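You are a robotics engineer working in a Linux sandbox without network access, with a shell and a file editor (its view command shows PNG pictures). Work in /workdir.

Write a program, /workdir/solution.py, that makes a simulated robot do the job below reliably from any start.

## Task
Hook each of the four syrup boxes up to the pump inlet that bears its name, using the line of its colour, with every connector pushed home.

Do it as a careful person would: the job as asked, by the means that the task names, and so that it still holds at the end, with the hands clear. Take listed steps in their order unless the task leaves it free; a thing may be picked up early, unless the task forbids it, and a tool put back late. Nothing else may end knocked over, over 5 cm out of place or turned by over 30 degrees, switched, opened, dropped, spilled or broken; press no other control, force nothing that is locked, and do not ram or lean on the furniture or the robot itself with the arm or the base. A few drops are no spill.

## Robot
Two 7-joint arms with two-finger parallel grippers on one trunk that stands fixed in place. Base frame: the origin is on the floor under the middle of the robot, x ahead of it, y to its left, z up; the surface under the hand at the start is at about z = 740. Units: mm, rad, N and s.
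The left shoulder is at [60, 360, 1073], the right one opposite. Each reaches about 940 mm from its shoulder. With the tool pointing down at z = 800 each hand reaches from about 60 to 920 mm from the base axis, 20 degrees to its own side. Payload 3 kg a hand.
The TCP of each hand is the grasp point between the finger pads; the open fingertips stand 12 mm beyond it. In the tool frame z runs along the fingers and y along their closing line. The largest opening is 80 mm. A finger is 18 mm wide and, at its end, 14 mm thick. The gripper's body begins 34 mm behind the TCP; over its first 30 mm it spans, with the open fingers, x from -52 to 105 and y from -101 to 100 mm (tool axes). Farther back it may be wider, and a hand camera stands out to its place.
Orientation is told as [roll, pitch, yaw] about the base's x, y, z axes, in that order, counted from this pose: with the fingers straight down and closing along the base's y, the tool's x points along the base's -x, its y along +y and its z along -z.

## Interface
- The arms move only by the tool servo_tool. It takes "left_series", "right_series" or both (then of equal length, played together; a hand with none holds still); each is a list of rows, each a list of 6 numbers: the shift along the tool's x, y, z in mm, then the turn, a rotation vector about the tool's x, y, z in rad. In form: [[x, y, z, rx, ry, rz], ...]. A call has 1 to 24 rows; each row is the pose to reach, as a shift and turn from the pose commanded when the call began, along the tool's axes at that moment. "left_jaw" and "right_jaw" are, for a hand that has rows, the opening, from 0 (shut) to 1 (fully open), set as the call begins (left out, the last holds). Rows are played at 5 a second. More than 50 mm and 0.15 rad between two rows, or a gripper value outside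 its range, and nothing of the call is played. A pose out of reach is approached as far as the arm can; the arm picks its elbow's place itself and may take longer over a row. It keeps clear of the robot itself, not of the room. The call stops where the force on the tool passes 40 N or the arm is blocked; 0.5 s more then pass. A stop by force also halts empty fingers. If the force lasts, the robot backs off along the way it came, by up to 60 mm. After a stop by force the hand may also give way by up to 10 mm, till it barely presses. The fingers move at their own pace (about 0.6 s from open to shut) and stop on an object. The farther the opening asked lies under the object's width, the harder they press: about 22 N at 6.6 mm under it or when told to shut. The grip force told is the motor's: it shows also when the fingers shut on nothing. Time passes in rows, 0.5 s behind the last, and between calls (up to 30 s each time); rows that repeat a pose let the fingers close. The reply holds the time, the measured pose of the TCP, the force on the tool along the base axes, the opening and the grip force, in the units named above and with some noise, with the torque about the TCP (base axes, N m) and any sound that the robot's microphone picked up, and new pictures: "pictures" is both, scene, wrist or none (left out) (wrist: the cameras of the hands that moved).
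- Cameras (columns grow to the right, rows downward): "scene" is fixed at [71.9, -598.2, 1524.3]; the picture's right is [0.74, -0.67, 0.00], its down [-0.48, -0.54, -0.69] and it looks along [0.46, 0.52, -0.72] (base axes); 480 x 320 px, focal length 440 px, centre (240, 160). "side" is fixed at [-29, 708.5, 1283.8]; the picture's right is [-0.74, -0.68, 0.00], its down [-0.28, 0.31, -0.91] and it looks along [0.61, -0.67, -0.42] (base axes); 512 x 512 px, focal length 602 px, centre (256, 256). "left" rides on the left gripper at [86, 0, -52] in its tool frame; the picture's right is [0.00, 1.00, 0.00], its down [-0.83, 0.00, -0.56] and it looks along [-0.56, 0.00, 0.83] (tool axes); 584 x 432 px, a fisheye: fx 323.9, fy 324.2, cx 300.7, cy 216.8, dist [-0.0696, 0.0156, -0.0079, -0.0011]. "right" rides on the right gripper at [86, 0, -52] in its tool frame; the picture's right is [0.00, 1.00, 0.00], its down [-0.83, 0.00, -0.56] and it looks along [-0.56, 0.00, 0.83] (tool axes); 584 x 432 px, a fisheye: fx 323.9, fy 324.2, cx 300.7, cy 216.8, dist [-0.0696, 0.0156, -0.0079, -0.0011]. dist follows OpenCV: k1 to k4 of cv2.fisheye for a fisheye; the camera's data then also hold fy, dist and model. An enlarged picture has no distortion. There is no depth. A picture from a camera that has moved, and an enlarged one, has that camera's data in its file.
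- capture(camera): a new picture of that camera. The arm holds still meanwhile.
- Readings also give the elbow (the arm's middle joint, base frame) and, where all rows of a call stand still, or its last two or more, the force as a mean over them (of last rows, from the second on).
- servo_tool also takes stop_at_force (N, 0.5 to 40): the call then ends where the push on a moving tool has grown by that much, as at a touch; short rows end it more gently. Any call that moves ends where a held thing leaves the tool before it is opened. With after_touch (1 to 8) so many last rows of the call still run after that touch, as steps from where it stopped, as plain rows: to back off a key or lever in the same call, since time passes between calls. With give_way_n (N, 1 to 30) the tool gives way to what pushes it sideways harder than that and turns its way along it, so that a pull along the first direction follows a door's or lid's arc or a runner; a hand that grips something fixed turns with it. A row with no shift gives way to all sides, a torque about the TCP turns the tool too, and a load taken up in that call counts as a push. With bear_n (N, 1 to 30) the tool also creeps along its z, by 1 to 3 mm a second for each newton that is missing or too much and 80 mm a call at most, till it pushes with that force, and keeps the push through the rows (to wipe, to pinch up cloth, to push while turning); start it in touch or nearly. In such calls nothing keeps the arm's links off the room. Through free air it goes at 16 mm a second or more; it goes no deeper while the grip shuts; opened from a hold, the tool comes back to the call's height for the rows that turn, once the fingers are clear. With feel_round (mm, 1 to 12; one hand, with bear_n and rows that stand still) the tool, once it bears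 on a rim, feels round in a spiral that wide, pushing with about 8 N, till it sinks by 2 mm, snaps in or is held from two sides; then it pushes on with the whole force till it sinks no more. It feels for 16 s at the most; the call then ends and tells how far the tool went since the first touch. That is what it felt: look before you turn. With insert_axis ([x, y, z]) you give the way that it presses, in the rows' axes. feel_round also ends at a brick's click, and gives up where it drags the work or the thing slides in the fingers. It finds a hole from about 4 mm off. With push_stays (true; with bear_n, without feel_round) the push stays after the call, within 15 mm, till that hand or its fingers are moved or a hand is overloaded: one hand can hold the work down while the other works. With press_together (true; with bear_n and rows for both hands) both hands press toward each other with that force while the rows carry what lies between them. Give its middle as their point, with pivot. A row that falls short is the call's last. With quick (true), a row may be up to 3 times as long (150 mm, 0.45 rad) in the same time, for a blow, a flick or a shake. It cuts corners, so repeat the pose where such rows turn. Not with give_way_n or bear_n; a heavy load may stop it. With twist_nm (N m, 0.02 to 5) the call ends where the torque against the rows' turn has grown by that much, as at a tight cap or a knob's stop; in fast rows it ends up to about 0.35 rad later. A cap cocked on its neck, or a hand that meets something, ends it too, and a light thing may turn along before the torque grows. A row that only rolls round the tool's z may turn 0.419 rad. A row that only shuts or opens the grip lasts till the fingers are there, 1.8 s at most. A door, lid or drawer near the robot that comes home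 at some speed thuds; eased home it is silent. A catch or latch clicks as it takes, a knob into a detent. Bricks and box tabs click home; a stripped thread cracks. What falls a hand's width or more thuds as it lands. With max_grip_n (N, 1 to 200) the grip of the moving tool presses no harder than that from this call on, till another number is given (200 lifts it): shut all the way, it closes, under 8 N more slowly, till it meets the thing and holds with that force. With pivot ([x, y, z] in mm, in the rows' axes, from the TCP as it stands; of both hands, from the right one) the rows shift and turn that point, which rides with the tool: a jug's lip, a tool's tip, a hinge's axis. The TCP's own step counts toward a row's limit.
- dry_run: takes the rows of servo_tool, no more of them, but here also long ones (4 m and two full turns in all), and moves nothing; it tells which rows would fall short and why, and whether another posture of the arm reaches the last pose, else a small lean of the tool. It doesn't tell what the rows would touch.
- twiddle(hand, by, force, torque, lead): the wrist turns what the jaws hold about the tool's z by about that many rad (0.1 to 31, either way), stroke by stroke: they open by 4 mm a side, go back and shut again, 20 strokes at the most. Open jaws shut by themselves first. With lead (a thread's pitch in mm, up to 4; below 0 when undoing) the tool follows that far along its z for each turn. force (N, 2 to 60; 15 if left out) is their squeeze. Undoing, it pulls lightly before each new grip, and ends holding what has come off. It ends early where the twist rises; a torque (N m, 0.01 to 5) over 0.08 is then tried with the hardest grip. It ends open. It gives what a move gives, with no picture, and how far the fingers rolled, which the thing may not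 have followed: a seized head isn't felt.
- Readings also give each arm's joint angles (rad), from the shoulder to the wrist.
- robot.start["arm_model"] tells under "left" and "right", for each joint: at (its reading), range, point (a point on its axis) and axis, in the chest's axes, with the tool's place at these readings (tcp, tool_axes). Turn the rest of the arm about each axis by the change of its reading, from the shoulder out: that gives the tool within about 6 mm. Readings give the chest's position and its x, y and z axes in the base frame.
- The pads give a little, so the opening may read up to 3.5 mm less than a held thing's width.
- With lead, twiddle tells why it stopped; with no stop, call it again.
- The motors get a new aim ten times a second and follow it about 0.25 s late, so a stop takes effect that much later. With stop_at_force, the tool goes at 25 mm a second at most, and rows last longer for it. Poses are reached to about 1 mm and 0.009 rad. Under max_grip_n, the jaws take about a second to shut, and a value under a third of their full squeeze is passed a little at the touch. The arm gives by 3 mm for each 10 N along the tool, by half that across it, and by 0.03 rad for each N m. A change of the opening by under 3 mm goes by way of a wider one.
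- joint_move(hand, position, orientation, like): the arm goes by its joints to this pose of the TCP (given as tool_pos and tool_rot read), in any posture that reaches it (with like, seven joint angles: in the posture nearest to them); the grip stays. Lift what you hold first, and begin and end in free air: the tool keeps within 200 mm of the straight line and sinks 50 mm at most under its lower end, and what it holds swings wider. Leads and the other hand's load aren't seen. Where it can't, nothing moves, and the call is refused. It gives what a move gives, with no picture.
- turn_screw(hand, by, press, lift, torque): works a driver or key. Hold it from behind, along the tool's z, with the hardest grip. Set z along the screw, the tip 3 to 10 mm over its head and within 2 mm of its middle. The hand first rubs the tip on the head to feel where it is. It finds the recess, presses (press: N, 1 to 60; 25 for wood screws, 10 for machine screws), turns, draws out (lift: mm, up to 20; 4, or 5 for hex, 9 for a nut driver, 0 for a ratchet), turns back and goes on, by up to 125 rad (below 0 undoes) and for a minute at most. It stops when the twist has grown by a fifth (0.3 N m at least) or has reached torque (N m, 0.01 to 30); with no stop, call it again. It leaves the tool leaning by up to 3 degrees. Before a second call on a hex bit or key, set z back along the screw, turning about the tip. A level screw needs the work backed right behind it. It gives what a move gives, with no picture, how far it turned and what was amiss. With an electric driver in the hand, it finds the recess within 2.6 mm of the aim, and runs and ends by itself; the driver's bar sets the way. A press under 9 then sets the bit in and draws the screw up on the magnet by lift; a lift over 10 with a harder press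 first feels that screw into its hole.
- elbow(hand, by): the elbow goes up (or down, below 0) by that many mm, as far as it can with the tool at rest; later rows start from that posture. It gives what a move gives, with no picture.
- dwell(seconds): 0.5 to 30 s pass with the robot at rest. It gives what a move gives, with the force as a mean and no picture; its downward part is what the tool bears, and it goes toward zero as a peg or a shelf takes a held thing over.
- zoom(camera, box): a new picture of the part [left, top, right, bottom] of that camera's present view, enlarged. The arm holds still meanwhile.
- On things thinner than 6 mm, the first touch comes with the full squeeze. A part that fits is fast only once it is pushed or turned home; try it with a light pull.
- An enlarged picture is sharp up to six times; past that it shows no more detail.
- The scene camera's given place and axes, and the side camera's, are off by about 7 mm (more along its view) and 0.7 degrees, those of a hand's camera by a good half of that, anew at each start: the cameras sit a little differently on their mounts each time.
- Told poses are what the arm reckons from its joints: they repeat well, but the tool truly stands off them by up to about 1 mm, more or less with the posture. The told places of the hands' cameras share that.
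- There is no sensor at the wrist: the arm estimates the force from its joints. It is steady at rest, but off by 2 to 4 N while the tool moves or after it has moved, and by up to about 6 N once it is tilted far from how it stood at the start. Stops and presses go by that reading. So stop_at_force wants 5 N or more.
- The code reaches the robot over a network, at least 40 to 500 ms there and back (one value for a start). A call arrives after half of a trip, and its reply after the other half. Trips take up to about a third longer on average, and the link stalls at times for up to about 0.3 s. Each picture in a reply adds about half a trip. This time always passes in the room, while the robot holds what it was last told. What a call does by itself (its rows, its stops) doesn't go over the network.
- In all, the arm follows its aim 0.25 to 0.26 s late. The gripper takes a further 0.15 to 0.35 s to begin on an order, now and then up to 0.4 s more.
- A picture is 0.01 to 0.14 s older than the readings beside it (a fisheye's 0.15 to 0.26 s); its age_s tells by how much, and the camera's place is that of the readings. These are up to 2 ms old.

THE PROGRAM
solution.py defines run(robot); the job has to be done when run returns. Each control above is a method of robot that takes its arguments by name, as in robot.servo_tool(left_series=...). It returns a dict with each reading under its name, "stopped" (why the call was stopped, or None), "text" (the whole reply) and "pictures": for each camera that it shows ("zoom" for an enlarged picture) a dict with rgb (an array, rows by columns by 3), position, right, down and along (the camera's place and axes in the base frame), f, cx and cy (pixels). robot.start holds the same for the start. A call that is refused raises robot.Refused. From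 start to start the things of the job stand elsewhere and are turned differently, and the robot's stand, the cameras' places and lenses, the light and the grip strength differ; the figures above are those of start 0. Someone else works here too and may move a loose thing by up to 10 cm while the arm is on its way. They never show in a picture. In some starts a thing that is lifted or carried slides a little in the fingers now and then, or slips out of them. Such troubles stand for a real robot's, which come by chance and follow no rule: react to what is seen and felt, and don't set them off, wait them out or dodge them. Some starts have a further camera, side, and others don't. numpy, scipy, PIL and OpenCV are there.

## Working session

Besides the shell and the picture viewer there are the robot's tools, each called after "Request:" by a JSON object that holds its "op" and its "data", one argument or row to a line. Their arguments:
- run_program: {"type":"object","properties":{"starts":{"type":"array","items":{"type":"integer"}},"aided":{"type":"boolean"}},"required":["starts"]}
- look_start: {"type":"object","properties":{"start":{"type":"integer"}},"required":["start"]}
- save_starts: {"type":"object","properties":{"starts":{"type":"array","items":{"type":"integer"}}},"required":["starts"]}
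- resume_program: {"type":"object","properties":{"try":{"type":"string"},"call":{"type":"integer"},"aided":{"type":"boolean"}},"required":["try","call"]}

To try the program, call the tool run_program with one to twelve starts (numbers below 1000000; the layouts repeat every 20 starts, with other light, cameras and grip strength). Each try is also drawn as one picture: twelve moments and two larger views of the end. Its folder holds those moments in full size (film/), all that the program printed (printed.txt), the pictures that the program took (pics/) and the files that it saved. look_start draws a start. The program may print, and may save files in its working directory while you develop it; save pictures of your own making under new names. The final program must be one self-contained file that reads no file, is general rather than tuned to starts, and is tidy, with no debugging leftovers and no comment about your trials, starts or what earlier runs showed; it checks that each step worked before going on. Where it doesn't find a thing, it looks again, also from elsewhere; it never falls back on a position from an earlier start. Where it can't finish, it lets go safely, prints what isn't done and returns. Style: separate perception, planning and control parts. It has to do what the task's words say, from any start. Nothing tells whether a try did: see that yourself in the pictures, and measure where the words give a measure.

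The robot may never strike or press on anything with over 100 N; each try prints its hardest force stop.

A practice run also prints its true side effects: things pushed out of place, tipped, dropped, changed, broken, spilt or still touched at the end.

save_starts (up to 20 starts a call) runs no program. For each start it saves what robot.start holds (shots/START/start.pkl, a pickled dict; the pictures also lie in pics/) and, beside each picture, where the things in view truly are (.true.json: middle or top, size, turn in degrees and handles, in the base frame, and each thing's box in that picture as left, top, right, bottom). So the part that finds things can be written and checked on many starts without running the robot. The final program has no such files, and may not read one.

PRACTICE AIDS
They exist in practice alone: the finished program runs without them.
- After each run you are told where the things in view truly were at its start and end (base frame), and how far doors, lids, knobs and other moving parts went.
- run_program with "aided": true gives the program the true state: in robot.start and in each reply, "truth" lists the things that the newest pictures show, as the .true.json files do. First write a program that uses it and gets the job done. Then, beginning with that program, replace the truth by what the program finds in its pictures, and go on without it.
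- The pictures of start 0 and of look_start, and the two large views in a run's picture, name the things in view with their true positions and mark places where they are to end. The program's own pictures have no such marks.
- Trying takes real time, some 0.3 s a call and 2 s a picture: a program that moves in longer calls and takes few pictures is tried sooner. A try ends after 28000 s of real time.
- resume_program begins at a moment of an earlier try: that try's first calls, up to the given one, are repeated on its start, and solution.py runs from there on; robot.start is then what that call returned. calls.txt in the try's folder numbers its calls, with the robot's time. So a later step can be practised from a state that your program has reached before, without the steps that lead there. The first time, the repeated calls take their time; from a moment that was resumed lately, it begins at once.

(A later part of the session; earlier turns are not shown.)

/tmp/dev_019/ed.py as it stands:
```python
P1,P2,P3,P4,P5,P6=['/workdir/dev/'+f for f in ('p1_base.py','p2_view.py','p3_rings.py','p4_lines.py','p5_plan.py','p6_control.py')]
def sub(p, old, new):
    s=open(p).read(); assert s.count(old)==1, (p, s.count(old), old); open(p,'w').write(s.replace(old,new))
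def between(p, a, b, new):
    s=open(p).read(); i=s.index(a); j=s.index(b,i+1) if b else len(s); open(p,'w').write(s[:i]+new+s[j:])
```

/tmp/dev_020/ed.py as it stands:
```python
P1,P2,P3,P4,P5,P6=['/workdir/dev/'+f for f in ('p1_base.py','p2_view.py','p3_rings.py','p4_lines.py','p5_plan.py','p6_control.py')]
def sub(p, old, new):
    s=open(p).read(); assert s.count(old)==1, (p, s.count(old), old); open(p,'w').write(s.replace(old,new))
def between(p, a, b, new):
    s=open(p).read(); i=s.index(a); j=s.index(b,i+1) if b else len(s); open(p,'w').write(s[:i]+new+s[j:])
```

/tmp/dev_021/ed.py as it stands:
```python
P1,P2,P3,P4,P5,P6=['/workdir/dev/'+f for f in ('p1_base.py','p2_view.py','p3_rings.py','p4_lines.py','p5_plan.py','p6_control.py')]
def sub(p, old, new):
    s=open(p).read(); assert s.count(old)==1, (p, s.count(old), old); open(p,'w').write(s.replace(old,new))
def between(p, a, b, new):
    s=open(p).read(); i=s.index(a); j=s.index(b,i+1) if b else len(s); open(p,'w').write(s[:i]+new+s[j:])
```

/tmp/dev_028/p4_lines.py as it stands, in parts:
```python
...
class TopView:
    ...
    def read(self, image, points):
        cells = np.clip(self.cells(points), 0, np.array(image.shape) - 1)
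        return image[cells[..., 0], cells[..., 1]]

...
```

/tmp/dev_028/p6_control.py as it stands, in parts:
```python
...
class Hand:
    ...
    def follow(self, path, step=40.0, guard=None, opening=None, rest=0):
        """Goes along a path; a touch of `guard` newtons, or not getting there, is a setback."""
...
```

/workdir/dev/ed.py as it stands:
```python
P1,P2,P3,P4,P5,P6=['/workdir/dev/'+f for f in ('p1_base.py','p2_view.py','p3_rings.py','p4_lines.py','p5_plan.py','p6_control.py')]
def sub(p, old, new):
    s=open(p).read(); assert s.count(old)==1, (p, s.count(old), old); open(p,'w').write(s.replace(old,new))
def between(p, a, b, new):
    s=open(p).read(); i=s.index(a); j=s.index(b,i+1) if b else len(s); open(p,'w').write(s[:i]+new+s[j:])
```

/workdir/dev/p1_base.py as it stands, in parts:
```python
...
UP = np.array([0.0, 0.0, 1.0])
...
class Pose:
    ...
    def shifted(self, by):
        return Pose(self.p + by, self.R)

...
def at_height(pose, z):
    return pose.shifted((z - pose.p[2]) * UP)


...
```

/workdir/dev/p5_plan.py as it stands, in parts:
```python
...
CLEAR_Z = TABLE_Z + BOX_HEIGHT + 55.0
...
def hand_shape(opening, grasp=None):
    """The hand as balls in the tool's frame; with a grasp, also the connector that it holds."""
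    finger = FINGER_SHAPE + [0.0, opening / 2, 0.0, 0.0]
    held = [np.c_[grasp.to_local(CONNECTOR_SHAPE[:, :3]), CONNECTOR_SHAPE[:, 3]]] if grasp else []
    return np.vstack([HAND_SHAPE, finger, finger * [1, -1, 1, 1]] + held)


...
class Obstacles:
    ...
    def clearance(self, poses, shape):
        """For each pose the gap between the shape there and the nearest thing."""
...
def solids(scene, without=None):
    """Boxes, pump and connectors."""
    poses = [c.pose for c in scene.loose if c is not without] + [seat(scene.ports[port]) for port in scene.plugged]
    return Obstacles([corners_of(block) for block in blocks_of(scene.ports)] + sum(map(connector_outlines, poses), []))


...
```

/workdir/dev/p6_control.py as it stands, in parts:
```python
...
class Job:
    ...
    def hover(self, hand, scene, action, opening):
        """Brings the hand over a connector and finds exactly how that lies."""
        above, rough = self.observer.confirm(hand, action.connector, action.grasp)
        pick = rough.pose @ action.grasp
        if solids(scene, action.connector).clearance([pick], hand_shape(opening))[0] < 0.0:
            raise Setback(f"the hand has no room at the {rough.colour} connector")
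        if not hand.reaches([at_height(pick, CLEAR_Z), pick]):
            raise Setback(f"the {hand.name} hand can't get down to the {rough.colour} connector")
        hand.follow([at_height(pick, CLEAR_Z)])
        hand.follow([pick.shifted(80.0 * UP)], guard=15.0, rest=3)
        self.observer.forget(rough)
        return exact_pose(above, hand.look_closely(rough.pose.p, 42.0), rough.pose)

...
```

Request:
{"op": "run_program", "data": {
  "starts": [150,157,132,133,134,135,136,138,139,140,169,170]
}}

```text
start 150: the program ran to its end; ended at 1093 s after 466 calls; force stops 0; side effects: none; picture: runs/031_start150/film.png
truly, at the start (base frame, mm): orange syrup line middle [260.0, -77.0, 744.0]; orange connector middle [254.0, 218.0, 751.0], turned 1.0 degrees; orange connector middle [262.0, -372.0, 751.0], turned -179.0 degrees; red syrup line middle [286.0, 118.0, 744.0]; red connector middle [260.0, 411.0, 751.0], turned 5.0 degrees; red connector middle [309.0, -177.0, 751.0], turned -175.0 degrees; brown syrup line middle [449.0, 135.0, 744.0]; brown connector middle [421.0, 429.0, 751.0], turned 5.0 degrees; brown connector middle [472.0, -159.0, 751.0], turned -175.0 degrees; green syrup line middle [390.0, 77.0, 744.0]; green connector middle [377.0, 372.0, 751.0], turned 2.0 degrees; green connector middle [399.0, -218.0, 751.0], turned -178.0 degrees; lime syrup box middle [612.0, 254.0, 835.0], turned -81.0 degrees; cola syrup box middle [596.0, 433.0, 835.0], turned -72.0 degrees; orange syrup box middle [597.0, -172.0, 835.0], turned -86.0 degrees; tea syrup box middle [602.0, -332.0, 835.0], turned -84.0 degrees
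truly, at the end (base frame, mm): orange syrup line middle [371.0, -30.0, 762.0]; orange connector middle [520.0, 123.0, 790.0], turned -90.0 degrees; orange connector middle [497.0, -179.0, 789.0], turned -86.0 degrees; red syrup line middle [400.0, 180.0, 765.0]; red connector middle [501.0, 402.0, 790.0], turned -72.0 degrees; red connector middle [520.0, 63.0, 790.0], turned -90.0 degrees; brown syrup line middle [407.0, -129.0, 766.0]; brown connector middle [520.0, 3.0, 790.0], turned -90.0 degrees; brown connector middle [503.0, -342.0, 790.0], turned 96.0 degrees; green syrup line middle [377.0, 83.0, 759.0]; green connector middle [513.0, 239.0, 789.0], turned -81.0 degrees; green connector middle [520.0, -57.0, 790.0], turned -90.0 degrees; cola syrup box middle [596.0, 433.0, 835.0], turned -72.0 degrees; tea syrup box middle [602.0, -332.0, 835.0], turned -84.0 degrees; lime syrup box middle [612.0, 254.0, 835.0], turned -81.0 degrees; orange syrup box middle [598.0, -172.0, 835.0], turned -86.0 degrees

start 157: the program ran to its end; ended at 1445 s after 634 calls; force stops 0; side effects: none; picture: runs/031_start157/film.png
truly, at the start (base frame, mm): orange syrup line middle [268.0, 107.0, 744.0]; orange connector middle [253.0, 402.0, 751.0], turned 3.0 degrees; orange connector middle [280.0, -188.0, 751.0], turned -177.0 degrees; red syrup line middle [338.0, -19.0, 744.0]; red connector middle [330.0, 276.0, 751.0], turned 1.0 degrees; red connector middle [342.0, -314.0, 751.0], turned -179.0 degrees; brown syrup line middle [376.0, 62.0, 744.0]; brown connector middle [366.0, 357.0, 751.0], turned 2.0 degrees; brown connector middle [382.0, -233.0, 751.0], turned -178.0 degrees; green syrup line middle [485.0, 143.0, 744.0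]; green connector middle [483.0, 435.0, 751.0], turned -9.0 degrees; green connector middle [487.0, -151.0, 751.0], turned 180.0 degrees; lime syrup box middle [584.0, 293.0, 837.0], turned -102.0 degrees; cola syrup box middle [610.0, 475.0, 835.0], turned -76.0 degrees; orange syrup box middle [604.0, -126.0, 835.0], turned -89.0 degrees; tea syrup box middle [555.0, -275.0, 835.0], turned -91.0 degrees
truly, at the end (base frame, mm): orange syrup line middle [385.0, 19.0, 768.0]; orange connector middle [520.0, 173.0, 790.0], turned -90.0 degrees; orange connector middle [504.0, -127.0, 790.0], turned -89.0 degrees; red syrup line middle [400.0, 234.0, 765.0]; red connector middle [514.0, 451.0, 790.0], turned 105.0 degrees; red connector middle [520.0, 113.0, 790.0], turned -90.0 degrees; brown syrup line middle [390.0, -50.0, 761.0]; brown connector middle [520.0, 53.0, 790.0], turned -91.0 degrees; brown connector middle [455.0, -272.0, 790.0], turned -93.0 degrees; green syrup line middle [379.0, 169.0, 758.0]; green connector middle [484.0, 310.0, 790.0], turned -102.0 degrees; green connector middle [520.0, -7.0, 790.0], turned -90.0 degrees; tea syrup box middle [555.0, -275.0, 835.0], turned -91.0 degrees; lime syrup box middle [583.0, 291.0, 835.0], turned -101.0 degrees; cola syrup box middle [611.0, 475.0, 835.0], turned -76.0 degrees; orange syrup box middle [604.0, -126.0, 835.0], turned -89.0 degrees
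Trying again: the left hand was held up on its way.

start 132: the program ran to its end; ended at 1002 s after 473 calls; force stops 0; side effects: none; picture: runs/031_start132/film.png
truly, at the start (base frame, mm): orange syrup line middle [265.0, -138.0, 744.0]; orange connector middle [238.0, 155.0, 751.0], turned 5.0 degrees; orange connector middle [288.0, -433.0, 751.0], turned -175.0 degrees; red syrup line middle [329.0, -44.0, 744.0]; red connector middle [332.0, 250.0, 751.0], turned -1.0 degrees; red connector middle [323.0, -340.0, 751.0], turned 179.0 degrees; brown syrup line middle [390.0, -140.0, 745.0]; brown connector middle [407.0, 154.0, 755.0], turned -5.0 degrees; brown connector middle [377.0, -435.0, 751.0], turned 178.0 degrees; green syrup line middle [424.0, -27.0, 744.0]; green connector middle [381.0, 265.0, 751.0], turned 8.0 degrees; green connector middle [461.0, -320.0, 751.0], turned -172.0 degrees; lime syrup box middle [609.0, 154.0, 835.0], turned -86.0 degrees; orange syrup box middle [603.0, -281.0, 835.0], turned -98.0 degrees; cola syrup box middle [574.0, 324.0, 835.0], turned -62.0 degrees; tea syrup box middle [613.0, -434.0, 835.0], turned -88.0 degrees
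truly, at the end (base frame, mm): orange syrup line middle [370.0, -114.0, 763.0]; orange connector middle [520.0, 23.0, 790.0], turned -90.0 degrees; orange connector middle [504.0, -267.0, 790.0], turned -98.0 degrees; red syrup line middle [368.0, 89.0, 760.0]; red connector middle [486.0, 277.0, 789.0], turned -63.0 degrees; red connector middle [520.0, -37.0, 790.0], turned -89.0 degrees; brown syrup line middle [385.0, -265.0, 761.0]; brown connector middle [520.0, -97.0, 790.0], turned -90.0 degrees; brown connector middle [513.0, -438.0, 790.0], turned -88.0 degrees; green syrup line middle [378.0, -18.0, 758.0]; green connector middle [509.0, 147.0, 790.0], turned -86.0 degrees; green connector middle [519.0, -157.0, 790.0], turned -89.0 degrees; cola syrup box middle [574.0, 324.0, 835.0], turned -62.0 degrees; tea syrup box middle [613.0, -434.0, 835.0], turned -88.0 degrees; orange syrup box middle [603.0, -281.0, 835.0], turned -98.0 degrees; lime syrup box middle [609.0, 154.0, 835.0], turned -86.0 degrees

start 133: the program ran to its end; ended at 1115 s after 444 calls; force stops 0; side effects: none; picture: runs/031_start133/film.png
truly, at the start (base frame, mm): orange syrup line middle [372.0, -70.0, 744.0]; orange connector middle [350.0, 224.0, 751.0], turned 4.0 degrees; orange connector middle [390.0, -365.0, 751.0], turned -176.0 degrees; red syrup line middle [294.0, -29.0, 744.0]; red connector middle [285.0, 265.0, 751.0], turned 1.0 degrees; red connector middle [298.0, -325.0, 751.0], turned -179.0 degrees; brown syrup line middle [402.0, -63.0, 746.0]; brown connector middle [387.0, 231.0, 751.0], turned 4.0 degrees; brown connector middle [455.0, -349.0, 751.0], turned -152.0 degrees; green syrup line middle [384.0, 118.0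, 747.0]; green connector middle [346.0, 407.0, 751.0], turned 12.0 degrees; green connector middle [462.0, -163.0, 751.0], turned -161.0 degrees; orange syrup box middle [602.0, -178.0, 835.0], turned -95.0 degrees; cola syrup box middle [618.0, 386.0, 835.0], turned -89.0 degrees; lime syrup box middle [599.0, 236.0, 835.0], turned -90.0 degrees; tea syrup box middle [614.0, -324.0, 835.0], turned -84.0 degrees
truly, at the end (base frame, mm): orange syrup line middle [371.0, -17.0, 761.0]; orange connector middle [520.0, 123.0, 790.0], turned -90.0 degrees; orange connector middle [503.0, -169.0, 790.0], turned -95.0 degrees; red syrup line middle [403.0, 181.0, 769.0]; red connector middle [518.0, 384.0, 789.0], turned -88.0 degrees; red connector middle [520.0, 63.0, 790.0], turned -90.0 degrees; brown syrup line middle [406.0, -129.0, 762.0]; brown connector middle [520.0, 3.0, 790.0], turned -90.0 degrees; brown connector middle [514.0, -333.0, 790.0], turned -85.0 degrees; green syrup line middle [374.0, 94.0, 757.0]; green connector middle [499.0, 237.0, 789.0], turned -91.0 degrees; green connector middle [520.0, -57.0, 790.0], turned -90.0 degrees; cola syrup box middle [618.0, 386.0, 835.0], turned -89.0 degrees; tea syrup box middle [614.0, -324.0, 835.0], turned -84.0 degrees; lime syrup box middle [599.0, 236.0, 835.0], turned -90.0 degrees; orange syrup box middle [603.0, -178.0, 835.0], turned -95.0 degrees

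start 134: the program ran to its end; ended at 896 s after 434 calls; force stops 0; side effects: none; picture: runs/031_start134/film.png
truly, at the start (base frame, mm): orange syrup line middle [328.0, -70.0, 744.0]; orange connector middle [296.0, 223.0, 751.0], turned 6.0 degrees; orange connector middle [356.0, -364.0, 751.0], turned -174.0 degrees; red syrup line middle [353.0, 171.0, 744.0]; red connector middle [318.0, 464.0, 751.0], turned 6.0 degrees; red connector middle [384.0, -123.0, 751.0], turned -174.0 degrees; brown syrup line middle [508.0, -35.0, 744.0]; brown connector middle [427.0, 239.0, 751.0], turned 26.0 degrees; brown connector middle [505.0, -324.0, 751.0], turned -174.0 degrees; green syrup line middle [474.0, 117.0, 746.0]; green connector middle [451.0, 407.0, 751.0], turned 2.0 degrees; green connector middle [467.0, -176.0, 751.0], turned -175.0 degrees; orange syrup box middle [620.0, -171.0, 835.0], turned -94.0 degrees; tea syrup box middle [669.0, -323.0, 835.0], turned -93.0 degrees; lime syrup box middle [650.0, 240.0, 835.0], turned -87.0 degrees; cola syrup box middle [609.0, 433.0, 835.0], turned -68.0 degrees
truly, at the end (base frame, mm): orange syrup line middle [410.0, -29.0, 763.0]; orange connector middle [569.0, 123.0, 790.0], turned -89.0 degrees; orange connector middle [521.0, -165.0, 790.0], turned -93.0 degrees; red syrup line middle [425.0, 176.0, 762.0]; red connector middle [517.0, 395.0, 790.0], turned -67.0 degrees; red connector middle [570.0, 63.0, 790.0], turned -90.0 degrees; brown syrup line middle [463.0, -105.0, 767.0]; brown connector middle [570.0, 3.0, 790.0], turned -90.0 degrees; brown connector middle [569.0, -318.0, 790.0], turned -93.0 degrees; green syrup line middle [432.0, 98.0, 759.0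]; green connector middle [550.0, 235.0, 790.0], turned -87.0 degrees; green connector middle [570.0, -57.0, 790.0], turned -90.0 degrees; cola syrup box middle [609.0, 433.0, 835.0], turned -68.0 degrees; tea syrup box middle [669.0, -323.0, 835.0], turned -93.0 degrees; lime syrup box middle [650.0, 240.0, 835.0], turned -87.0 degrees; orange syrup box middle [620.0, -171.0, 835.0], turned -94.0 degrees

start 135: the program ran to its end; ended at 1299 s after 571 calls; force stops 0; side effects: none; picture: runs/031_start135/film.png
truly, at the start (base frame, mm): orange syrup line middle [442.0, 26.0, 745.0]; orange connector middle [373.0, 309.0, 751.0], turned 28.0 degrees; orange connector middle [478.0, -266.0, 751.0], turned -173.0 degrees; red syrup line middle [456.0, 158.0, 746.0]; red connector middle [421.0, 448.0, 751.0], turned 7.0 degrees; red connector middle [525.0, -127.0, 751.0], turned -166.0 degrees; brown syrup line middle [537.0, 54.0, 744.0]; brown connector middle [526.0, 349.0, 751.0], turned 2.0 degrees; brown connector middle [543.0, -241.0, 751.0], turned -178.0 degrees; green syrup line middle [597.0, 196.0, 744.0]; green connector middle [613.0, 491.0, 751.0], turned -3.0 degrees; green connector middle [577.0, -98.0, 751.0], turned 177.0 degrees; orange syrup box middle [737.0, -140.0, 835.0], turned -83.0 degrees; tea syrup box middle [757.0, -303.0, 835.0], turned -99.0 degrees; lime syrup box middle [749.0, 305.0, 835.0], turned -81.0 degrees; cola syrup box middle [758.0, 471.0, 835.0], turned -80.0 degrees
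truly, at the end (base frame, mm): orange syrup line middle [523.0, 8.0, 760.0]; orange connector middle [670.0, 173.0, 790.0], turned -90.0 degrees; orange connector middle [639.0, -153.0, 789.0], turned -83.0 degrees; red syrup line middle [557.0, 233.0, 771.0]; red connector middle [659.0, 454.0, 790.0], turned -80.0 degrees; red connector middle [670.0, 113.0, 790.0], turned -90.0 degrees; brown syrup line middle [547.0, -77.0, 761.0]; brown connector middle [670.0, 53.0, 790.0], turned -91.0 degrees; brown connector middle [658.0, -287.0, 790.0], turned -99.0 degrees; green syrup line middle [523.0, 145.0, 758.0]; green connector middle [650.0, 289.0, 790.0], turned -81.0 degrees; green connector middle [670.0, -7.0, 790.0], turned -89.0 degrees; lime syrup box middle [749.0, 305.0, 835.0], turned -81.0 degrees; tea syrup box middle [757.0, -303.0, 835.0], turned -99.0 degrees; cola syrup box middle [758.0, 471.0, 835.0], turned -80.0 degrees
Trying again: the connector didn't click home.

start 136: the program ran to its end; ended at 1133 s after 534 calls; force stops 0; side effects: none; picture: runs/031_start136/film.png
truly, at the start (base frame, mm): orange syrup line middle [382.0, -174.0, 746.0]; orange connector middle [394.0, 115.0, 751.0], turned 6.0 degrees; orange connector middle [380.0, -464.0, 751.0], turned 179.0 degrees; red syrup line middle [413.0, -87.0, 747.0]; red connector middle [413.0, 205.0, 751.0], turned 6.0 degrees; red connector middle [423.0, -381.0, 751.0], turned 165.0 degrees; brown syrup line middle [545.0, 51.0, 744.0]; brown connector middle [536.0, 346.0, 751.0], turned 1.0 degrees; brown connector middle [549.0, -244.0, 751.0], turned -179.0 degrees; green syrup line middle [487.0, -36.0, 744.0]; green connector middle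 [462.0, 258.0, 751.0], turned 4.0 degrees; green connector middle [508.0, -331.0, 751.0], turned -175.0 degrees; lime syrup box middle [664.0, 143.0, 835.0], turned -79.0 degrees; cola syrup box middle [720.0, 298.0, 835.0], turned -90.0 degrees; tea syrup box middle [698.0, -419.0, 835.0], turned -81.0 degrees; orange syrup box middle [701.0, -268.0, 835.0], turned -86.0 degrees
truly, at the end (base frame, mm): orange syrup line middle [479.0, -149.0, 763.0]; orange connector middle [620.0, 23.0, 790.0], turned -90.0 degrees; orange connector middle [601.0, -276.0, 790.0], turned -85.0 degrees; red syrup line middle [501.0, 96.0, 769.0]; red connector middle [620.0, 298.0, 790.0], turned -89.0 degrees; red connector middle [620.0, -37.0, 790.0], turned -120.0 degrees; brown syrup line middle [507.0, -223.0, 767.0]; brown connector middle [620.0, -96.0, 790.0], turned -91.0 degrees; brown connector middle [599.0, -435.0, 790.0], turned 99.0 degrees; green syrup line middle [455.0, -33.0, 756.0]; green connector middle [565.0, 124.0, 790.0], turned -79.0 degrees; green connector middle [620.0, -157.0, 790.0], turned -90.0 degrees; tea syrup box middle [698.0, -419.0, 835.0], turned -81.0 degrees; orange syrup box middle [701.0, -268.0, 835.0], turned -86.0 degrees; cola syrup box middle [720.0, 298.0, 835.0], turned -90.0 degrees; lime syrup box middle [664.0, 143.0, 835.0], turned -79.0 degrees

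start 138: the program ran to its end; ended at 919 s after 401 calls; force stops 0; side effects: none; picture: runs/031_start138/film.png
truly, at the start (base frame, mm): orange syrup line middle [354.0, 15.0, 744.0]; orange connector middle [373.0, 309.0, 751.0], turned -4.0 degrees; orange connector middle [330.0, -279.0, 751.0], turned 176.0 degrees; red syrup line middle [421.0, -111.0, 744.0]; red connector middle [421.0, 184.0, 751.0], turned 0.0 degrees; red connector middle [418.0, -406.0, 751.0], turned 180.0 degrees; brown syrup line middle [466.0, 31.0, 744.0]; brown connector middle [467.0, 326.0, 751.0], turned -1.0 degrees; brown connector middle [461.0, -264.0, 751.0], turned 179.0 degrees; green syrup line middle [507.0, -116.0, 744.0]; green connector middle [513.0, 179.0, 751.0], turned -2.0 degrees; green connector middle [497.0, -411.0, 751.0], turned 178.0 degrees; lime syrup box middle [671.0, 136.0, 835.0], turned -98.0 degrees; orange syrup box middle [690.0, -271.0, 835.0], turned -102.0 degrees; cola syrup box middle [697.0, 312.0, 835.0], turned -79.0 degrees; tea syrup box middle [695.0, -427.0, 835.0], turned -91.0 degrees
truly, at the end (base frame, mm): orange syrup line middle [473.0, -118.0, 762.0]; orange connector middle [620.0, 23.0, 790.0], turned -89.0 degrees; orange connector middle [592.0, -251.0, 789.0], turned -102.0 degrees; red syrup line middle [499.0, 72.0, 771.0]; red connector middle [599.0, 293.0, 790.0], turned -79.0 degrees; red connector middle [620.0, -37.0, 790.0], turned -90.0 degrees; brown syrup line middle [499.0, -212.0, 765.0]; brown connector middle [620.0, -97.0, 790.0], turned -91.0 degrees; brown connector middle [595.0, -425.0, 790.0], turned -91.0 degrees; green syrup line middle [466.0, -18.0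, 757.0]; green connector middle [571.0, 150.0, 789.0], turned -99.0 degrees; green connector middle [619.0, -157.0, 789.0], turned -90.0 degrees; tea syrup box middle [695.0, -427.0, 835.0], turned -91.0 degrees; cola syrup box middle [697.0, 312.0, 835.0], turned -79.0 degrees; orange syrup box middle [690.0, -271.0, 835.0], turned -102.0 degrees; lime syrup box middle [671.0, 136.0, 835.0], turned -98.0 degrees

start 139: the program ran to its end; ended at 1151 s after 483 calls; force stops 0; side effects: none; picture: runs/031_start139/film.png
truly, at the start (base frame, mm): orange syrup line middle [295.0, -174.0, 744.0]; orange connector middle [276.0, 120.0, 751.0], turned 3.0 degrees; orange connector middle [310.0, -469.0, 751.0], turned -177.0 degrees; red syrup line middle [347.0, -73.0, 744.0]; red connector middle [335.0, 222.0, 751.0], turned 2.0 degrees; red connector middle [356.0, -368.0, 751.0], turned -178.0 degrees; brown syrup line middle [453.0, 27.0, 744.0]; brown connector middle [465.0, 322.0, 751.0], turned -3.0 degrees; brown connector middle [436.0, -268.0, 751.0], turned 177.0 degrees; green syrup line middle [530.0, -15.0, 744.0]; green connector middle [537.0, 280.0, 751.0], turned -2.0 degrees; green connector middle [518.0, -310.0, 751.0], turned 178.0 degrees; lime syrup box middle [644.0, 155.0, 835.0], turned -83.0 degrees; cola syrup box middle [654.0, 301.0, 835.0], turned -85.0 degrees; orange syrup box middle [639.0, -267.0, 835.0], turned -94.0 degrees; tea syrup box middle [662.0, -413.0, 835.0], turned -93.0 degrees
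truly, at the end (base frame, mm): orange syrup line middle [413.0, -104.0, 763.0]; orange connector middle [570.0, 23.0, 790.0], turned -90.0 degrees; orange connector middle [539.0, -260.0, 790.0], turned -94.0 degrees; red syrup line middle [428.0, 116.0, 762.0]; red connector middle [554.0, 292.0, 790.0], turned -84.0 degrees; red connector middle [570.0, -37.0, 790.0], turned -90.0 degrees; brown syrup line middle [429.0, -249.0, 760.0]; brown connector middle [570.0, -97.0, 790.0], turned -90.0 degrees; brown connector middle [562.0, -409.0, 789.0], turned -93.0 degrees; green syrup line middle [419.0, -15.0, 759.0]; green connector middle [544.0, 142.0, 790.0], turned -83.0 degrees; green connector middle [570.0, -157.0, 790.0], turned -90.0 degrees; tea syrup box middle [662.0, -413.0, 835.0], turned -93.0 degrees; cola syrup box middle [654.0, 301.0, 835.0], turned -85.0 degrees; orange syrup box middle [639.0, -267.0, 835.0], turned -94.0 degrees; lime syrup box middle [644.0, 155.0, 835.0], turned -83.0 degrees

start 140: the program ran to its end; ended at 952 s after 422 calls; force stops 0; side effects: none; picture: runs/031_start140/film.png
truly, at the start (base frame, mm): orange syrup line middle [431.0, -97.0, 744.0]; orange connector middle [382.0, 194.0, 751.0], turned 10.0 degrees; orange connector middle [481.0, -388.0, 751.0], turned -171.0 degrees; red syrup line middle [490.0, 58.0, 747.0]; red connector middle [462.0, 351.0, 751.0], turned 1.0 degrees; red connector middle [542.0, -233.0, 755.0], turned -169.0 degrees; brown syrup line middle [515.0, -73.0, 744.0]; brown connector middle [493.0, 221.0, 751.0], turned 4.0 degrees; brown connector middle [532.0, -367.0, 751.0], turned -176.0 degrees; green syrup line middle [589.0, 107.0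, 744.0]; green connector middle [603.0, 402.0, 751.0], turned -3.0 degrees; green connector middle [570.0, -187.0, 751.0], turned 177.0 degrees; lime syrup box middle [725.0, 187.0, 835.0], turned -80.0 degrees; cola syrup box middle [763.0, 360.0, 835.0], turned -88.0 degrees; orange syrup box middle [723.0, -213.0, 835.0], turned -91.0 degrees; tea syrup box middle [756.0, -361.0, 835.0], turned -88.0 degrees
truly, at the end (base frame, mm): orange syrup line middle [512.0, -84.0, 763.0]; orange connector middle [670.0, 73.0, 790.0], turned -90.0 degrees; orange connector middle [623.0, -211.0, 790.0], turned -91.0 degrees; red syrup line middle [558.0, 138.0, 772.0]; red connector middle [663.0, 357.0, 790.0], turned -88.0 degrees; red connector middle [670.0, 13.0, 790.0], turned -89.0 degrees; brown syrup line middle [555.0, -157.0, 762.0]; brown connector middle [670.0, -47.0, 790.0], turned -90.0 degrees; brown connector middle [655.0, -365.0, 789.0], turned -88.0 degrees; green syrup line middle [514.0, 41.0, 757.0]; green connector middle [627.0, 170.0, 790.0], turned -80.0 degrees; green connector middle [670.0, -107.0, 790.0], turned -91.0 degrees; tea syrup box middle [756.0, -361.0, 835.0], turned -88.0 degrees; cola syrup box middle [763.0, 360.0, 835.0], turned -88.0 degrees; orange syrup box middle [723.0, -213.0, 835.0], turned -91.0 degrees; lime syrup box middle [725.0, 187.0, 835.0], turned -80.0 degrees

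start 169: the program ran to its end; ended at 989 s after 458 calls; force stops 0; side effects: none; picture: runs/031_start169/film.png
truly, at the start (base frame, mm): orange syrup line middle [393.0, -159.0, 745.0]; orange connector middle [343.0, 122.0, 751.0], turned 28.0 degrees; orange connector middle [397.0, -453.0, 751.0], turned -179.0 degrees; red syrup line middle [399.0, 15.0, 746.0]; red connector middle [369.0, 307.0, 751.0], turned 1.0 degrees; red connector middle [442.0, -277.0, 751.0], turned -172.0 degrees; brown syrup line middle [547.0, -60.0, 744.0]; brown connector middle [488.0, 230.0, 751.0], turned 9.0 degrees; brown connector middle [583.0, -352.0, 751.0], turned -171.0 degrees; green syrup line middle [499.0, -98.0, 746.0]; green connector middle [546.0, 179.0, 751.0], turned 8.0 degrees; green connector middle [523.0, -368.0, 751.0], turned -146.0 degrees; lime syrup box middle [662.0, 141.0, 835.0], turned -92.0 degrees; orange syrup box middle [709.0, -288.0, 835.0], turned -104.0 degrees; cola syrup box middle [698.0, 322.0, 835.0], turned -74.0 degrees; tea syrup box middle [720.0, -432.0, 835.0], turned -90.0 degrees
truly, at the end (base frame, mm): orange syrup line middle [482.0, -140.0, 763.0]; orange connector middle [620.0, 23.0, 790.0], turned -90.0 degrees; orange connector middle [611.0, -264.0, 790.0], turned -103.0 degrees; red syrup line middle [488.0, 88.0, 763.0]; red connector middle [602.0, 294.0, 790.0], turned -74.0 degrees; red connector middle [620.0, -37.0, 790.0], turned -90.0 degrees; brown syrup line middle [522.0, -209.0, 767.0]; brown connector middle [620.0, -97.0, 790.0], turned -90.0 degrees; brown connector middle [620.0, -431.0, 790.0], turned -91.0 degrees; green syrup line middle [496.0, -66.0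, 764.0]; green connector middle [562.0, 144.0, 790.0], turned -92.0 degrees; green connector middle [620.0, -157.0, 790.0], turned -90.0 degrees; cola syrup box middle [698.0, 322.0, 835.0], turned -74.0 degrees; tea syrup box middle [720.0, -432.0, 835.0], turned -90.0 degrees; orange syrup box middle [709.0, -288.0, 835.0], turned -104.0 degrees; lime syrup box middle [662.0, 141.0, 835.0], turned -92.0 degrees

start 170: the program ran to its end; ended at 1065 s after 495 calls; force stops 0; side effects: none; picture: runs/031_start170/film.png
truly, at the start (base frame, mm): orange syrup line middle [260.0, -77.0, 744.0]; orange connector middle [254.0, 218.0, 751.0], turned 1.0 degrees; orange connector middle [262.0, -372.0, 751.0], turned -179.0 degrees; red syrup line middle [286.0, 117.0, 744.0]; red connector middle [260.0, 411.0, 751.0], turned 5.0 degrees; red connector middle [308.0, -177.0, 751.0], turned -175.0 degrees; brown syrup line middle [449.0, 135.0, 744.0]; brown connector middle [421.0, 429.0, 751.0], turned 5.0 degrees; brown connector middle [472.0, -159.0, 751.0], turned -175.0 degrees; green syrup line middle [390.0, 77.0, 744.0]; green connector middle [377.0, 372.0, 751.0], turned 2.0 degrees; green connector middle [399.0, -218.0, 751.0], turned -178.0 degrees; orange syrup box middle [597.0, -172.0, 835.0], turned -86.0 degrees; lime syrup box middle [612.0, 253.0, 835.0], turned -82.0 degrees; cola syrup box middle [596.0, 432.0, 835.0], turned -72.0 degrees; tea syrup box middle [602.0, -332.0, 835.0], turned -84.0 degrees
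truly, at the end (base frame, mm): orange syrup line middle [370.0, -30.0, 763.0]; orange connector middle [520.0, 123.0, 790.0], turned -90.0 degrees; orange connector middle [498.0, -179.0, 790.0], turned -86.0 degrees; red syrup line middle [399.0, 182.0, 765.0]; red connector middle [500.0, 402.0, 790.0], turned -74.0 degrees; red connector middle [520.0, 63.0, 790.0], turned -90.0 degrees; brown syrup line middle [406.0, -131.0, 765.0]; brown connector middle [520.0, 3.0, 790.0], turned -90.0 degrees; brown connector middle [503.0, -343.0, 790.0], turned 96.0 degrees; green syrup line middle [377.0, 86.0, 759.0]; green connector middle [513.0, 238.0, 790.0], turned -80.0 degrees; green connector middle [520.0, -57.0, 790.0], turned -90.0 degrees; cola syrup box middle [596.0, 432.0, 835.0], turned -72.0 degrees; tea syrup box middle [602.0, -332.0, 835.0], turned -84.0 degrees; lime syrup box middle [612.0, 253.0, 835.0], turned -82.0 degrees; orange syrup box middle [597.0, -172.0, 835.0], turned -86.0 degrees
```

```bash
cd /workdir/dev; cat endcheck.py; python3 endcheck.py <<'EOF'
150;520 123 790 520 63 790 520 3 790 520 -57 790;598 -172 -86 497 -179 789;596 433 -72 501 402 790;602 -332 -84 503 -342 790;612 254 -81 513 239 789
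157;520 173 790 520 113 790 520 53 790 520 -7 790;604 -126 -89 504 -127 790;611 475 -76 514 451 790;555 -275 -91 455 -272 790;583 291 -101 484 310 790
132;520 23 790 520 -37 790 520 -97 790 519 -157 790;603 -281 -98 504 -267 790;574 324 -62 486 277 789;613 -434 -88 513 -438 790;609 154 -86 509 147 790
133;520 123 790 520 63 790 520 3 790 520 -57 790;603 -178 -95 503 -169 790;618 386 -89 518 384 789;614 -324 -84 514 -333 790;599 236 -90 499 237 789
134;569 123 790 570 63 790 570 3 790 570 -57 790;620 -171 -94 521 -165 790;609 433 -68 517 395 790;669 -323 -93 569 -318 790;650 240 -87 550 235 790
135;670 173 790 670 113 790 670 53 790 670 -7 790;737 -140 -83 639 -153 789;758 471 -80 659 454 790;757 -303 -99 658 -287 790;749 305 -81 650 289 790
136;620 23 790 620 -37 790 620 -96 790 620 -157 790;701 -268 -86 601 -276 790;720 298 -90 620 298 790;698 -419 -81 599 -435 790;664 143 -79 565 124 790
138;620 23 790 620 -37 790 620 -97 790 619 -157 789;690 -271 -102 592 -251 789;697 312 -79 599 293 790;695 -427 -91 595 -425 790;671 136 -98 571 150 789
139;570 23 790 570 -37 790 570 -97 790 570 -157 790;639 -267 -94 539 -260 790;654 301 -85 554 292 790;662 -413 -93 562 -409 789;644 155 -83 544 142 790
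140;670 73 790 670 13 790 670 -47 790 670 -107 790;723 -213 -91 623 -211 790;763 360 -88 663 357 790;756 -361 -88 655 -365 789;725 187 -80 627 170 790
169;620 23 790 620 -37 790 620 -97 790 620 -157 790;709 -288 -104 611 -264 790;698 322 -74 602 294 790;720 -432 -90 620 -431 790;662 141 -92 562 144 790
170;520 123 790 520 63 790 520 3 790 520 -57 790;597 -172 -86 498 -179 790;596 432 -72 500 402 790;602 -332 -84 503 -343 790;612 253 -82 513 238 790
EOF
for s in 150 157 170; do echo == $s; grep "choose\|SETBACK" ../runs/031_start$s/trace.txt | cut -c1-130; done; echo == 135; grep "SETBACK" -B14 ../runs/031_start135/trace.txt | cut -c1-190 | head -30; grep "gap pump:red" ../runs/031_start136/trace.txt
```

```text
import sys, numpy as np
# each row: start; pump ends (x y z)x4; then per box: box x y yaw, connector x y z
for row in sys.stdin.read().strip().split('\n'):
    s, pump, *boxes = row.split(';')
    P = np.array(pump.split(), float).reshape(4, 3); face = min((535, 585, 635, 685), key=lambda f: abs(f - 15 - P[0, 0]))
    out = list(face - 15 - P[:, 0]); side = list(np.diff(P[:, 1]) + 60)
    for b in boxes:
        x, y, yaw, cx, cy, cz = map(float, b.split()); a = np.radians(yaw + 90); d = np.array([x - cx, y - cy])
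        out.append(d @ [np.cos(a), np.sin(a)] - 100); side.append(d @ [-np.sin(a), np.cos(a)])
    print(s, 'stands out', np.round(out, 1), 'aside max %.1f' % np.abs(side).max())
150 stands out [ 0.   0.   0.   0.   1.2 -0.1 -0.5  0.1] aside max 0.7
157 stands out [ 0.   0.   0.   0.   0.  -0.1  0.   0.8] aside max 1.3
132 stands out [ 0.   0.   0.   1.  -0.  -0.2  0.1  0.2] aside max 0.5
133 stands out [0.  0.  0.  0.  0.4 0.  0.4 0. ] aside max 1.5
134 stands out [ 1.   0.   0.   0.  -0.8 -0.5  0.1  0.1] aside max 0.9
135 stands out [ 0.   0.   0.   0.  -1.1  0.4  0.3  0.3] aside max 1.0
136 stands out [0.  0.  0.  0.  0.3 0.  0.3 0.8] aside max 1.0
138 stands out [ 0.   0.   0.   1.   0.  -0.2  0.   1. ] aside max 0.8
139 stands out [0.  0.  0.  0.  0.2 0.4 0.1 0.8] aside max 1.2
140 stands out [ 0.   0.   0.   0.   0.   0.   1.1 -0.5] aside max 0.5
169 stands out [ 0.   0.   0.   0.   0.9 -0.   0.   0. ] aside max 1.0
170 stands out [ 0.   0.   0.   0.  -0.8  0.6 -0.4  0.1] aside max 1.1
== 150
 37 choose  -> [right Plug right pump:red at 310 -175 y-84 grasp y0 l23 cost 0 roll 0 easy 1 tube 11]
 73 choose  -> [left Shift left pump:brown at 421 429 y96 grasp y-90 l-0 cost 139 goal 309 429 f25 l-0]
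 99 choose  -> [right Plug right pump:brown at 308 430 y114 grasp y0 l23 cost 19 roll 0 easy 1 tube 19]
138 choose  -> [left Plug left pump:green at 401 -217 y-87 grasp y0 l23 cost 0 roll 0 easy 1 tube 25]
176 choose  -> [left Shift left pump:orange at 254 216 y90 grasp y-90 l-30 cost 39 goal 342 214 f-15 l-30]
199 choose  -> [left Plug left pump:orange at 337 215 y75 grasp y0 l23 cost 11 roll 10 easy 1 tube 15]
235 choose  -> [right Plug right box:green at 378 369 y93 grasp y0 l23 cost 12 roll 0 easy 1 tube 40]
275 choose  -> [left Shift left box:brown at 456 -269 y-90 grasp y90 l10 cost 56 goal 357 -268 f-18 l10]
302 choose  -> [left Plug left box:brown at 361 -270 y-108 grasp y0 l27 cost 29 roll -10 easy 1 tube 34]
340 choose  -> [left Plug left box:orange at 265 -323 y-93 grasp y0 l27 cost 12 roll 0 easy 1 tube 49]
375 choose  -> [left Shift left box:red at 259 416 y90 grasp y-90 l-30 cost 82 goal 331 414 f-12 l-30]
400 choose  -> [right Plug right box:red at 325 418 y78 grasp y0 l31 cost 65 roll 25 easy 1 tube 87]
== 157
 35 choose  -> [right Tug right pump:green at 489 -149 y-90 grasp y70 l28 cost 113 goal 306 -96 f-33 l28]
 93 choose  -> [left Shift left box:green at 508 430 y63 grasp y-70 l33 cost 313 goal 402 447 f-7 l33]
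 98 hover SETBACK the left hand was held up on its way
 98 shift SETBACK the left hand was held up on its way
113 choose  -> [left Drag left box:green at 509 432 y64 grasp y-28 l-0 cost 74 goal 333 170 f36 l-0]
133 choose  -> [right Shift right pump:green at 322 -169 y-120 grasp y100 l-20 cost 94 goal 343 -172 f-27 l-20]
156 choose  -> [right Plug right pump:green at 330 -176 y-105 grasp y0 l23 cost 0 roll 0 easy 1 tube 2]
190 choose  -> [left Shift left pump:orange at 252 400 y93 grasp y-90 l-30 cost 103 goal 277 352 f-1 l-30]
215 choose  -> [right Plug right pump:orange at 270 353 y90 grasp y0 l27 cost 62 roll 25 easy 1 tube 26]
254 choose  -> [left Plug left pump:brown at 364 355 y90 grasp y0 l23 cost 5 roll 5 easy 1 tube 19]
294 choose  -> [right Plug right pump:red at 343 -317 y-90 grasp y0 l27 cost 3 roll 0 easy 1 tube 2]
332 choose  -> [right Plug right box:orange at 284 -235 y-81 grasp y0 l27 cost 23 roll -20 easy 1 tube 36]
367 choose  -> [left Shift left box:brown at 383 -204 y-87 grasp y90 l10 cost 43 goal 316 -203 f-10 l10]
394 choose  -> [left Plug left box:brown at 320 -206 y-99 grasp y0 l23 cost 13 roll 0 easy 1 tube 11]
428 choose  -> [left Shift left box:red at 313 247 y84 grasp y-90 l-20 cost 19 goal 335 230 f-10 l-20]
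451 choose  -> [left Shift left box:red at 331 228 y66 grasp y-90 l-10 cost 31 goal 349 195 f-30 l-10]
476 choose  -> [right Shift right box:green at 437 241 y72 grasp y-90 l10 cost 83 goal 354 289 f-3 l10]
503 choose  -> [right Plug right box:green at 358 275 y96 grasp y0 l23 cost 16 roll 0 easy 1 tube 19]
544 choose  -> [left Shift left box:red at 348 193 y36 grasp y-90 l-0 cost 58 goal 396 161 f-64 l-0]
568 choose  -> [left Plug left box:red at 398 158 y21 grasp y0 l19 cost 121 roll -35 easy 0 tube 0]
== 170
 37 choose  -> [right Plug right pump:red at 310 -176 y-84 grasp y0 l23 cost 0 roll 0 easy 1 tube 10]
 72 choose  -> [left Shift left pump:brown at 422 430 y96 grasp y-90 l-0 cost 145 goal 358 302 f29 l-0]
 97 choose  -> [left Plug left pump:green at 400 -217 y-87 grasp y0 l23 cost 0 roll 0 easy 1 tube 31]
132 choose  -> [left Shift left pump:brown at 356 308 y138 grasp y-90 l-30 cost 67 goal 329 283 f57 l-30]
157 choose  -> [left Plug left pump:brown at 323 278 y147 grasp y0 l23 cost 0 roll 0 easy 1 tube 14]
192 choose  -> [left Shift left pump:orange at 253 217 y90 grasp y-90 l-30 cost 39 goal 342 214 f-15 l-30]
217 choose  -> [right Plug right pump:orange at 333 217 y75 grasp y0 l19 cost 9 roll 0 easy 1 tube 19]
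257 choose  -> [right Plug right box:green at 380 362 y93 grasp y0 l23 cost 11 roll 0 easy 1 tube 42]
295 choose  -> [left Shift left box:brown at 427 -246 y-123 grasp y90 l20 cost 76 goal 311 -226 f-48 l20]
322 choose  -> [left Plug left box:brown at 316 -230 y-138 grasp y0 l27 cost 29 roll -10 easy 1 tube 29]
362 choose  -> [left Plug left box:orange at 262 -345 y-93 grasp y0 l27 cost 27 roll 0 easy 1 tube 47]
401 choose  -> [left Shift left box:red at 259 419 y90 grasp y-90 l-30 cost 83 goal 332 417 f-12 l-30]
428 choose  -> [right Plug right box:red at 326 419 y78 grasp y0 l27 cost 67 roll 30 easy 1 tube 35]
== 135
255 push_home P(636.8 -151.8 790.0 y6.7 p0.0 r0) tool P(608.2 -155.2 795.0 y-173.3 p-23.0 r180)
256   servo r t603 n3 {'bear_n': 13.0, 'feel_round': 8.0} p [ 598.9 -159.6  790.4] r [  0.  -23.1   7.1] F [-0.5  3.   1.8] w 9.4  
257   servo r t606 n23 {'stop_at_force': 14.0} p [ 601.6 -159.4  789.3] r [  0.  -22.8   7.5] F [-8.8  3.6  2.5] w 9.4  
258   servo r t611 n24 {'stop_at_force': 18.0} p [ 605.1 -160.3  786.8] r [ -0.9 -22.8   8.1] F [-20.2   3.   -0.9] w 9.2  
259   servo r t613 n3 {'right_jaw': 0.19} p [ 604.1 -158.9  787.8] r [ -0.9 -22.6   8.4] F [-2.   0.4  2.2] w 15.0  
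260   servo r t614 n4 {'stop_at_force': 8.0} p [ 605.1 -159.2  787.4] r [ -0.7 -23.    7.8] F [ 0.9 -0.7  2.4] w 15.0  STOP stopped in row 2 (right hand): the force on the tool changed by as
261   servo r t618 n18 {'stop_at_force': 22.0} p [ 606.3 -160.3  785.5] r [ -1.3 -22.8   8.3] F [-9.3 -1.1  0.6] w 15.1  
262   servo r t619 n3 {'right_jaw': 0.0} p [ 606.3 -158.9  785.3] r [ -1.2 -22.9   8.2] F [-9.   1.1  2.7] w 9.0  
263   servo r t622 n12  p [ 586.6 -162.7  786. ] r [ -1.1 -23.3   7.8] F [0.6 0.6 2.8] w 8.8  
264   dry right every row is in reach
265   servo r t631 n16 {'stop_at_force': 12.0} p [ 456.3 -211.8  766.1] r [ -0.1 -23.  -77.1] F [ 0.7 -0.1  3. ] w 8.8  
266   servo r t633 n7 {'stop_at_force': 7.0} p [ 456.8 -211.6  757.1] r [ -0.1 -23.  -77.7] F [ 1.  -1.   1.7] w 8.8  
267   servo r t635 n3 {'right_jaw': 0.28} p [ 456.7 -211.6  757.2] r [ -0.1 -23.  -77.7] F [ 1.2 -0.4  1.8] w 21.8  
268   servo r t637 n5 {'stop_at_force': 15.0} p [ 455.2 -206.6  787.1] r [ -0.1 -22.9 -77.6] F [ 1.4 -0.1  1.6] w 21.8  
268 plug SETBACK the connector didn't click home
505 gap pump:red -> 0.61
```

```bash
cd /workdir/dev; grep -n "^ 93 choose" -A16 ../runs/031_start157/trace.txt | cut -c1-230; grep "ports" ../runs/031_start157/trace.txt | tail -1 | tr ';' '\n' | grep box; echo; grep "SETBACK" -B6 ../runs/028_start117/trace.txt | cut -c1-230; grep -c "Trying again" ../runs/028_*/printed.txt ../runs/029_*/printed.txt ../runs/031_*/printed.txt | grep -v ":0"
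```

```text
108: 93 choose  -> [left Shift left box:green at 508 430 y63 grasp y-70 l33 cost 313 goal 402 447 f-7 l33]
109- 94   servo l t202 n11 {'left_jaw': 1.0} p [576.3 421.3 986.5] r [ 0.  15.1 -7. ] F [ 1.  -1.2 -2.1] w 80.0  
110- 95   zoom {'camera': 'left', 'box': [222, 25, 385, 189]} 
111- 95 find_again  -> Connector(green P(509.2 431.5 751.0 y64.3 p0.0 r0))
112- 96   dry left every row is in reach
113- 97   servo l t205 n8  p [499.3 432.5 985.4] r [  0.  -33.   -5.7] F [-0.3 -0.6 -1.8] w 80.0  
114- 98   servo l t208 n7 {'stop_at_force': 15.0} p [501.  433.1 935.2] r [  0.6 -33.3  -5.6] F [ 0.4 -0.5  0.4] w 80.0  STOP stopped in row 2 (left hand): the force on the tool changed by as much as was asked; the commanded pose 
115- 98 hover SETBACK the left hand was held up on its way
116- 98 shift SETBACK the left hand was held up on its way
117- 99   dry left every row is in reach
118-100   servo l t211 n2 {'stop_at_force': 12.0} p [500.1 433.3 984.4] r [  0.2 -33.1  -6. ] F [ 0.  -0.5 -2.8] w 80.0  
119-101   dry left every row is in reach
120-102   servo l t214 n2 {'stop_at_force': 12.0} p [ 500.4  433.7 1044.9] r [  0.2 -33.2  -6. ] F [-1.  -0.6 -1.4] w 80.0  
121-103   joint l t217 n0 {'hand': 'left'} p [ 336.9  383.7 1126.5] r [0.  8.1 0.2] F [ 1.7  0.1 -1.7] w 80.0  
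122-104   servo l t219 n4 {'left_jaw': 1.0} p [ 337.1  382.4 1126.7] r [-0.1  7.9  0. ] F [ 1.  -0.8 -2.3] w 80.0  
123-105   capture {'camera': 'left'} 
124-106   capture {'camera': 'right'} 
 box:green P(497.2 306.2 790.0 y-10.7 p0.0 r0)
 box:brown P(470.9 -273.7 790.0 y-0.7 p0.0 r0)
 box:red P(525.5 453.8 790.0 y13.7 p0.0 r0)
 box:orange P(518.6 -127.3 790.0 y1.0 p0.0 r0)

429   servo l t893 n10 {'left_jaw': 1.0} p [577.8 414.8 987.1] r [  0.4  15.4 -12.9] F [ 0.3 -0.4  1. ] w 80.0  
430   zoom {'camera': 'left', 'box': [211, 27, 371, 186]} 
430 find_again  -> Connector(green P(510.1 430.7 751.0 y59.7 p0.0 r0))
431   dry left every row is in reach
432   servo l t896 n8  p [500.5 432.4 984.9] r [ -0.1 -33.2 -10.1] F [-0.4 -0.1  0. ] w 80.0  
433   servo l t899 n7 {'stop_at_force': 15.0} p [500.  432.6 937. ] r [  0.8 -33.3 -10.5] F [ 0.4 -1.4  2.4] w 79.8  STOP stopped in row 2 (left hand): the force on the tool changed by as much as was asked; the commanded pose now 
433 hover SETBACK the left hand was held up on its way
433 shift SETBACK the left hand was held up on its way
../runs/028_start115/printed.txt:1
../runs/028_start116/printed.txt:1
../runs/028_start117/printed.txt:1
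../runs/028_start119/printed.txt:1
../runs/029_start126/printed.txt:1
../runs/029_start128/printed.txt:1
../runs/029_start130/printed.txt:1
../runs/029_start137/printed.txt:1
../runs/029_start141/printed.txt:1
../runs/029_start150/printed.txt:1
../runs/031_start135/printed.txt:1
../runs/031_start157/printed.txt:1
```

```bash
cd /workdir/dev; cat > ed_h.py <<'EOF'
exec(open('ed.py').read())
sub(P6,'''        pick = rough.pose @ action.grasp
        if solids(scene, action.connector).clearance([pick], hand_shape(opening))[0] < 0.0:
''','''        pick, obstacles = rough.pose @ action.grasp, solids(scene, action.connector)
        if obstacles.clearance([pick], hand_shape(opening))[0] < 0.0:
''')
sub(P6,'''        hand.follow([at_height(pick, CLEAR_Z)])
        hand.follow([pick.shifted(80.0 * UP)], guard=15.0, rest=3)
''','''        close_by = pick.shifted(80.0 * UP)
        cramped = obstacles.clearance([close_by], hand_shape(hand.width))[0] < 6.0
        hand.follow([at_height(pick, CLEAR_Z)], opening=opening if cramped else None)
        hand.follow([close_by], guard=15.0, rest=3)
''')
EOF
cp -r /workdir/dev /tmp/dev_031 2>/dev/null; python3 ed_h.py; grep -n "^ 8[6-9] \|^ 9[0-3] " ../runs/031_start157/trace.txt | cut -c1-150; python3 mk_resume.py 031_start157 88
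```

```text
96: 86   servo r t184 n4 {'right_jaw': 1.0} p [ 486.2 -380.  1138. ] r [0.1 0.1 0.1] F [ 0.4 -2.4  0.5] w 80.0  
97: 86 fit_mount  -> [-5.5  0.8  5.5  0.  -0.   0. ]
98: 86 ports pump:green P(534.2 -6.8 790.0 y0.3 p0.0 r0); pump:brown P(534.0 53.1 790.0 y0.3 p0.0 r0); pump:red P(533.6 113.2 790.0 y0.3 p0.0 r0); pum
99: 86 propped []
100: 87   joint l t192 n0 {'hand': 'left'} p [ 336.7  383.  1126.7] r [0.  7.9 0. ] F [-0.6  0.2 -1.6] w 80.0  
101: 88   servo l t193 n4 {'left_jaw': 1.0} p [ 336.8  383.  1126.7] r [0. 8. 0.] F [ 0.4 -0.7 -1. ] w 80.0  
102: 89   joint r t195 n0 {'hand': 'right'} p [ 336.4 -216.8 1126.8] r [-0.1  7.6 -0.2] F [ 1.2 -1.6 -0.2] w 80.0  
103: 90   servo r t196 n4 {'right_jaw': 1.0} p [ 336.7 -216.8 1126.7] r [-0.1  8.3 -0.1] F [ 0.6 -1.6  1. ] w 80.0  
104: 91   capture {'camera': 'left'} 
105: 92   capture {'camera': 'right'} 
106: 92 scene  -> Scene(green 321 -108 y-114; green 508 430 y63; brown 365 355 y90; brown 383 -233 y-87; red 344 -316 y-87; red 330 273 y90; orange 25
107: 93   dry left every row is in reach
108: 93 choose  -> [left Shift left box:green at 508 430 y63 grasp y-70 l33 cost 313 goal 402 447 f-7 l33]
[]
```

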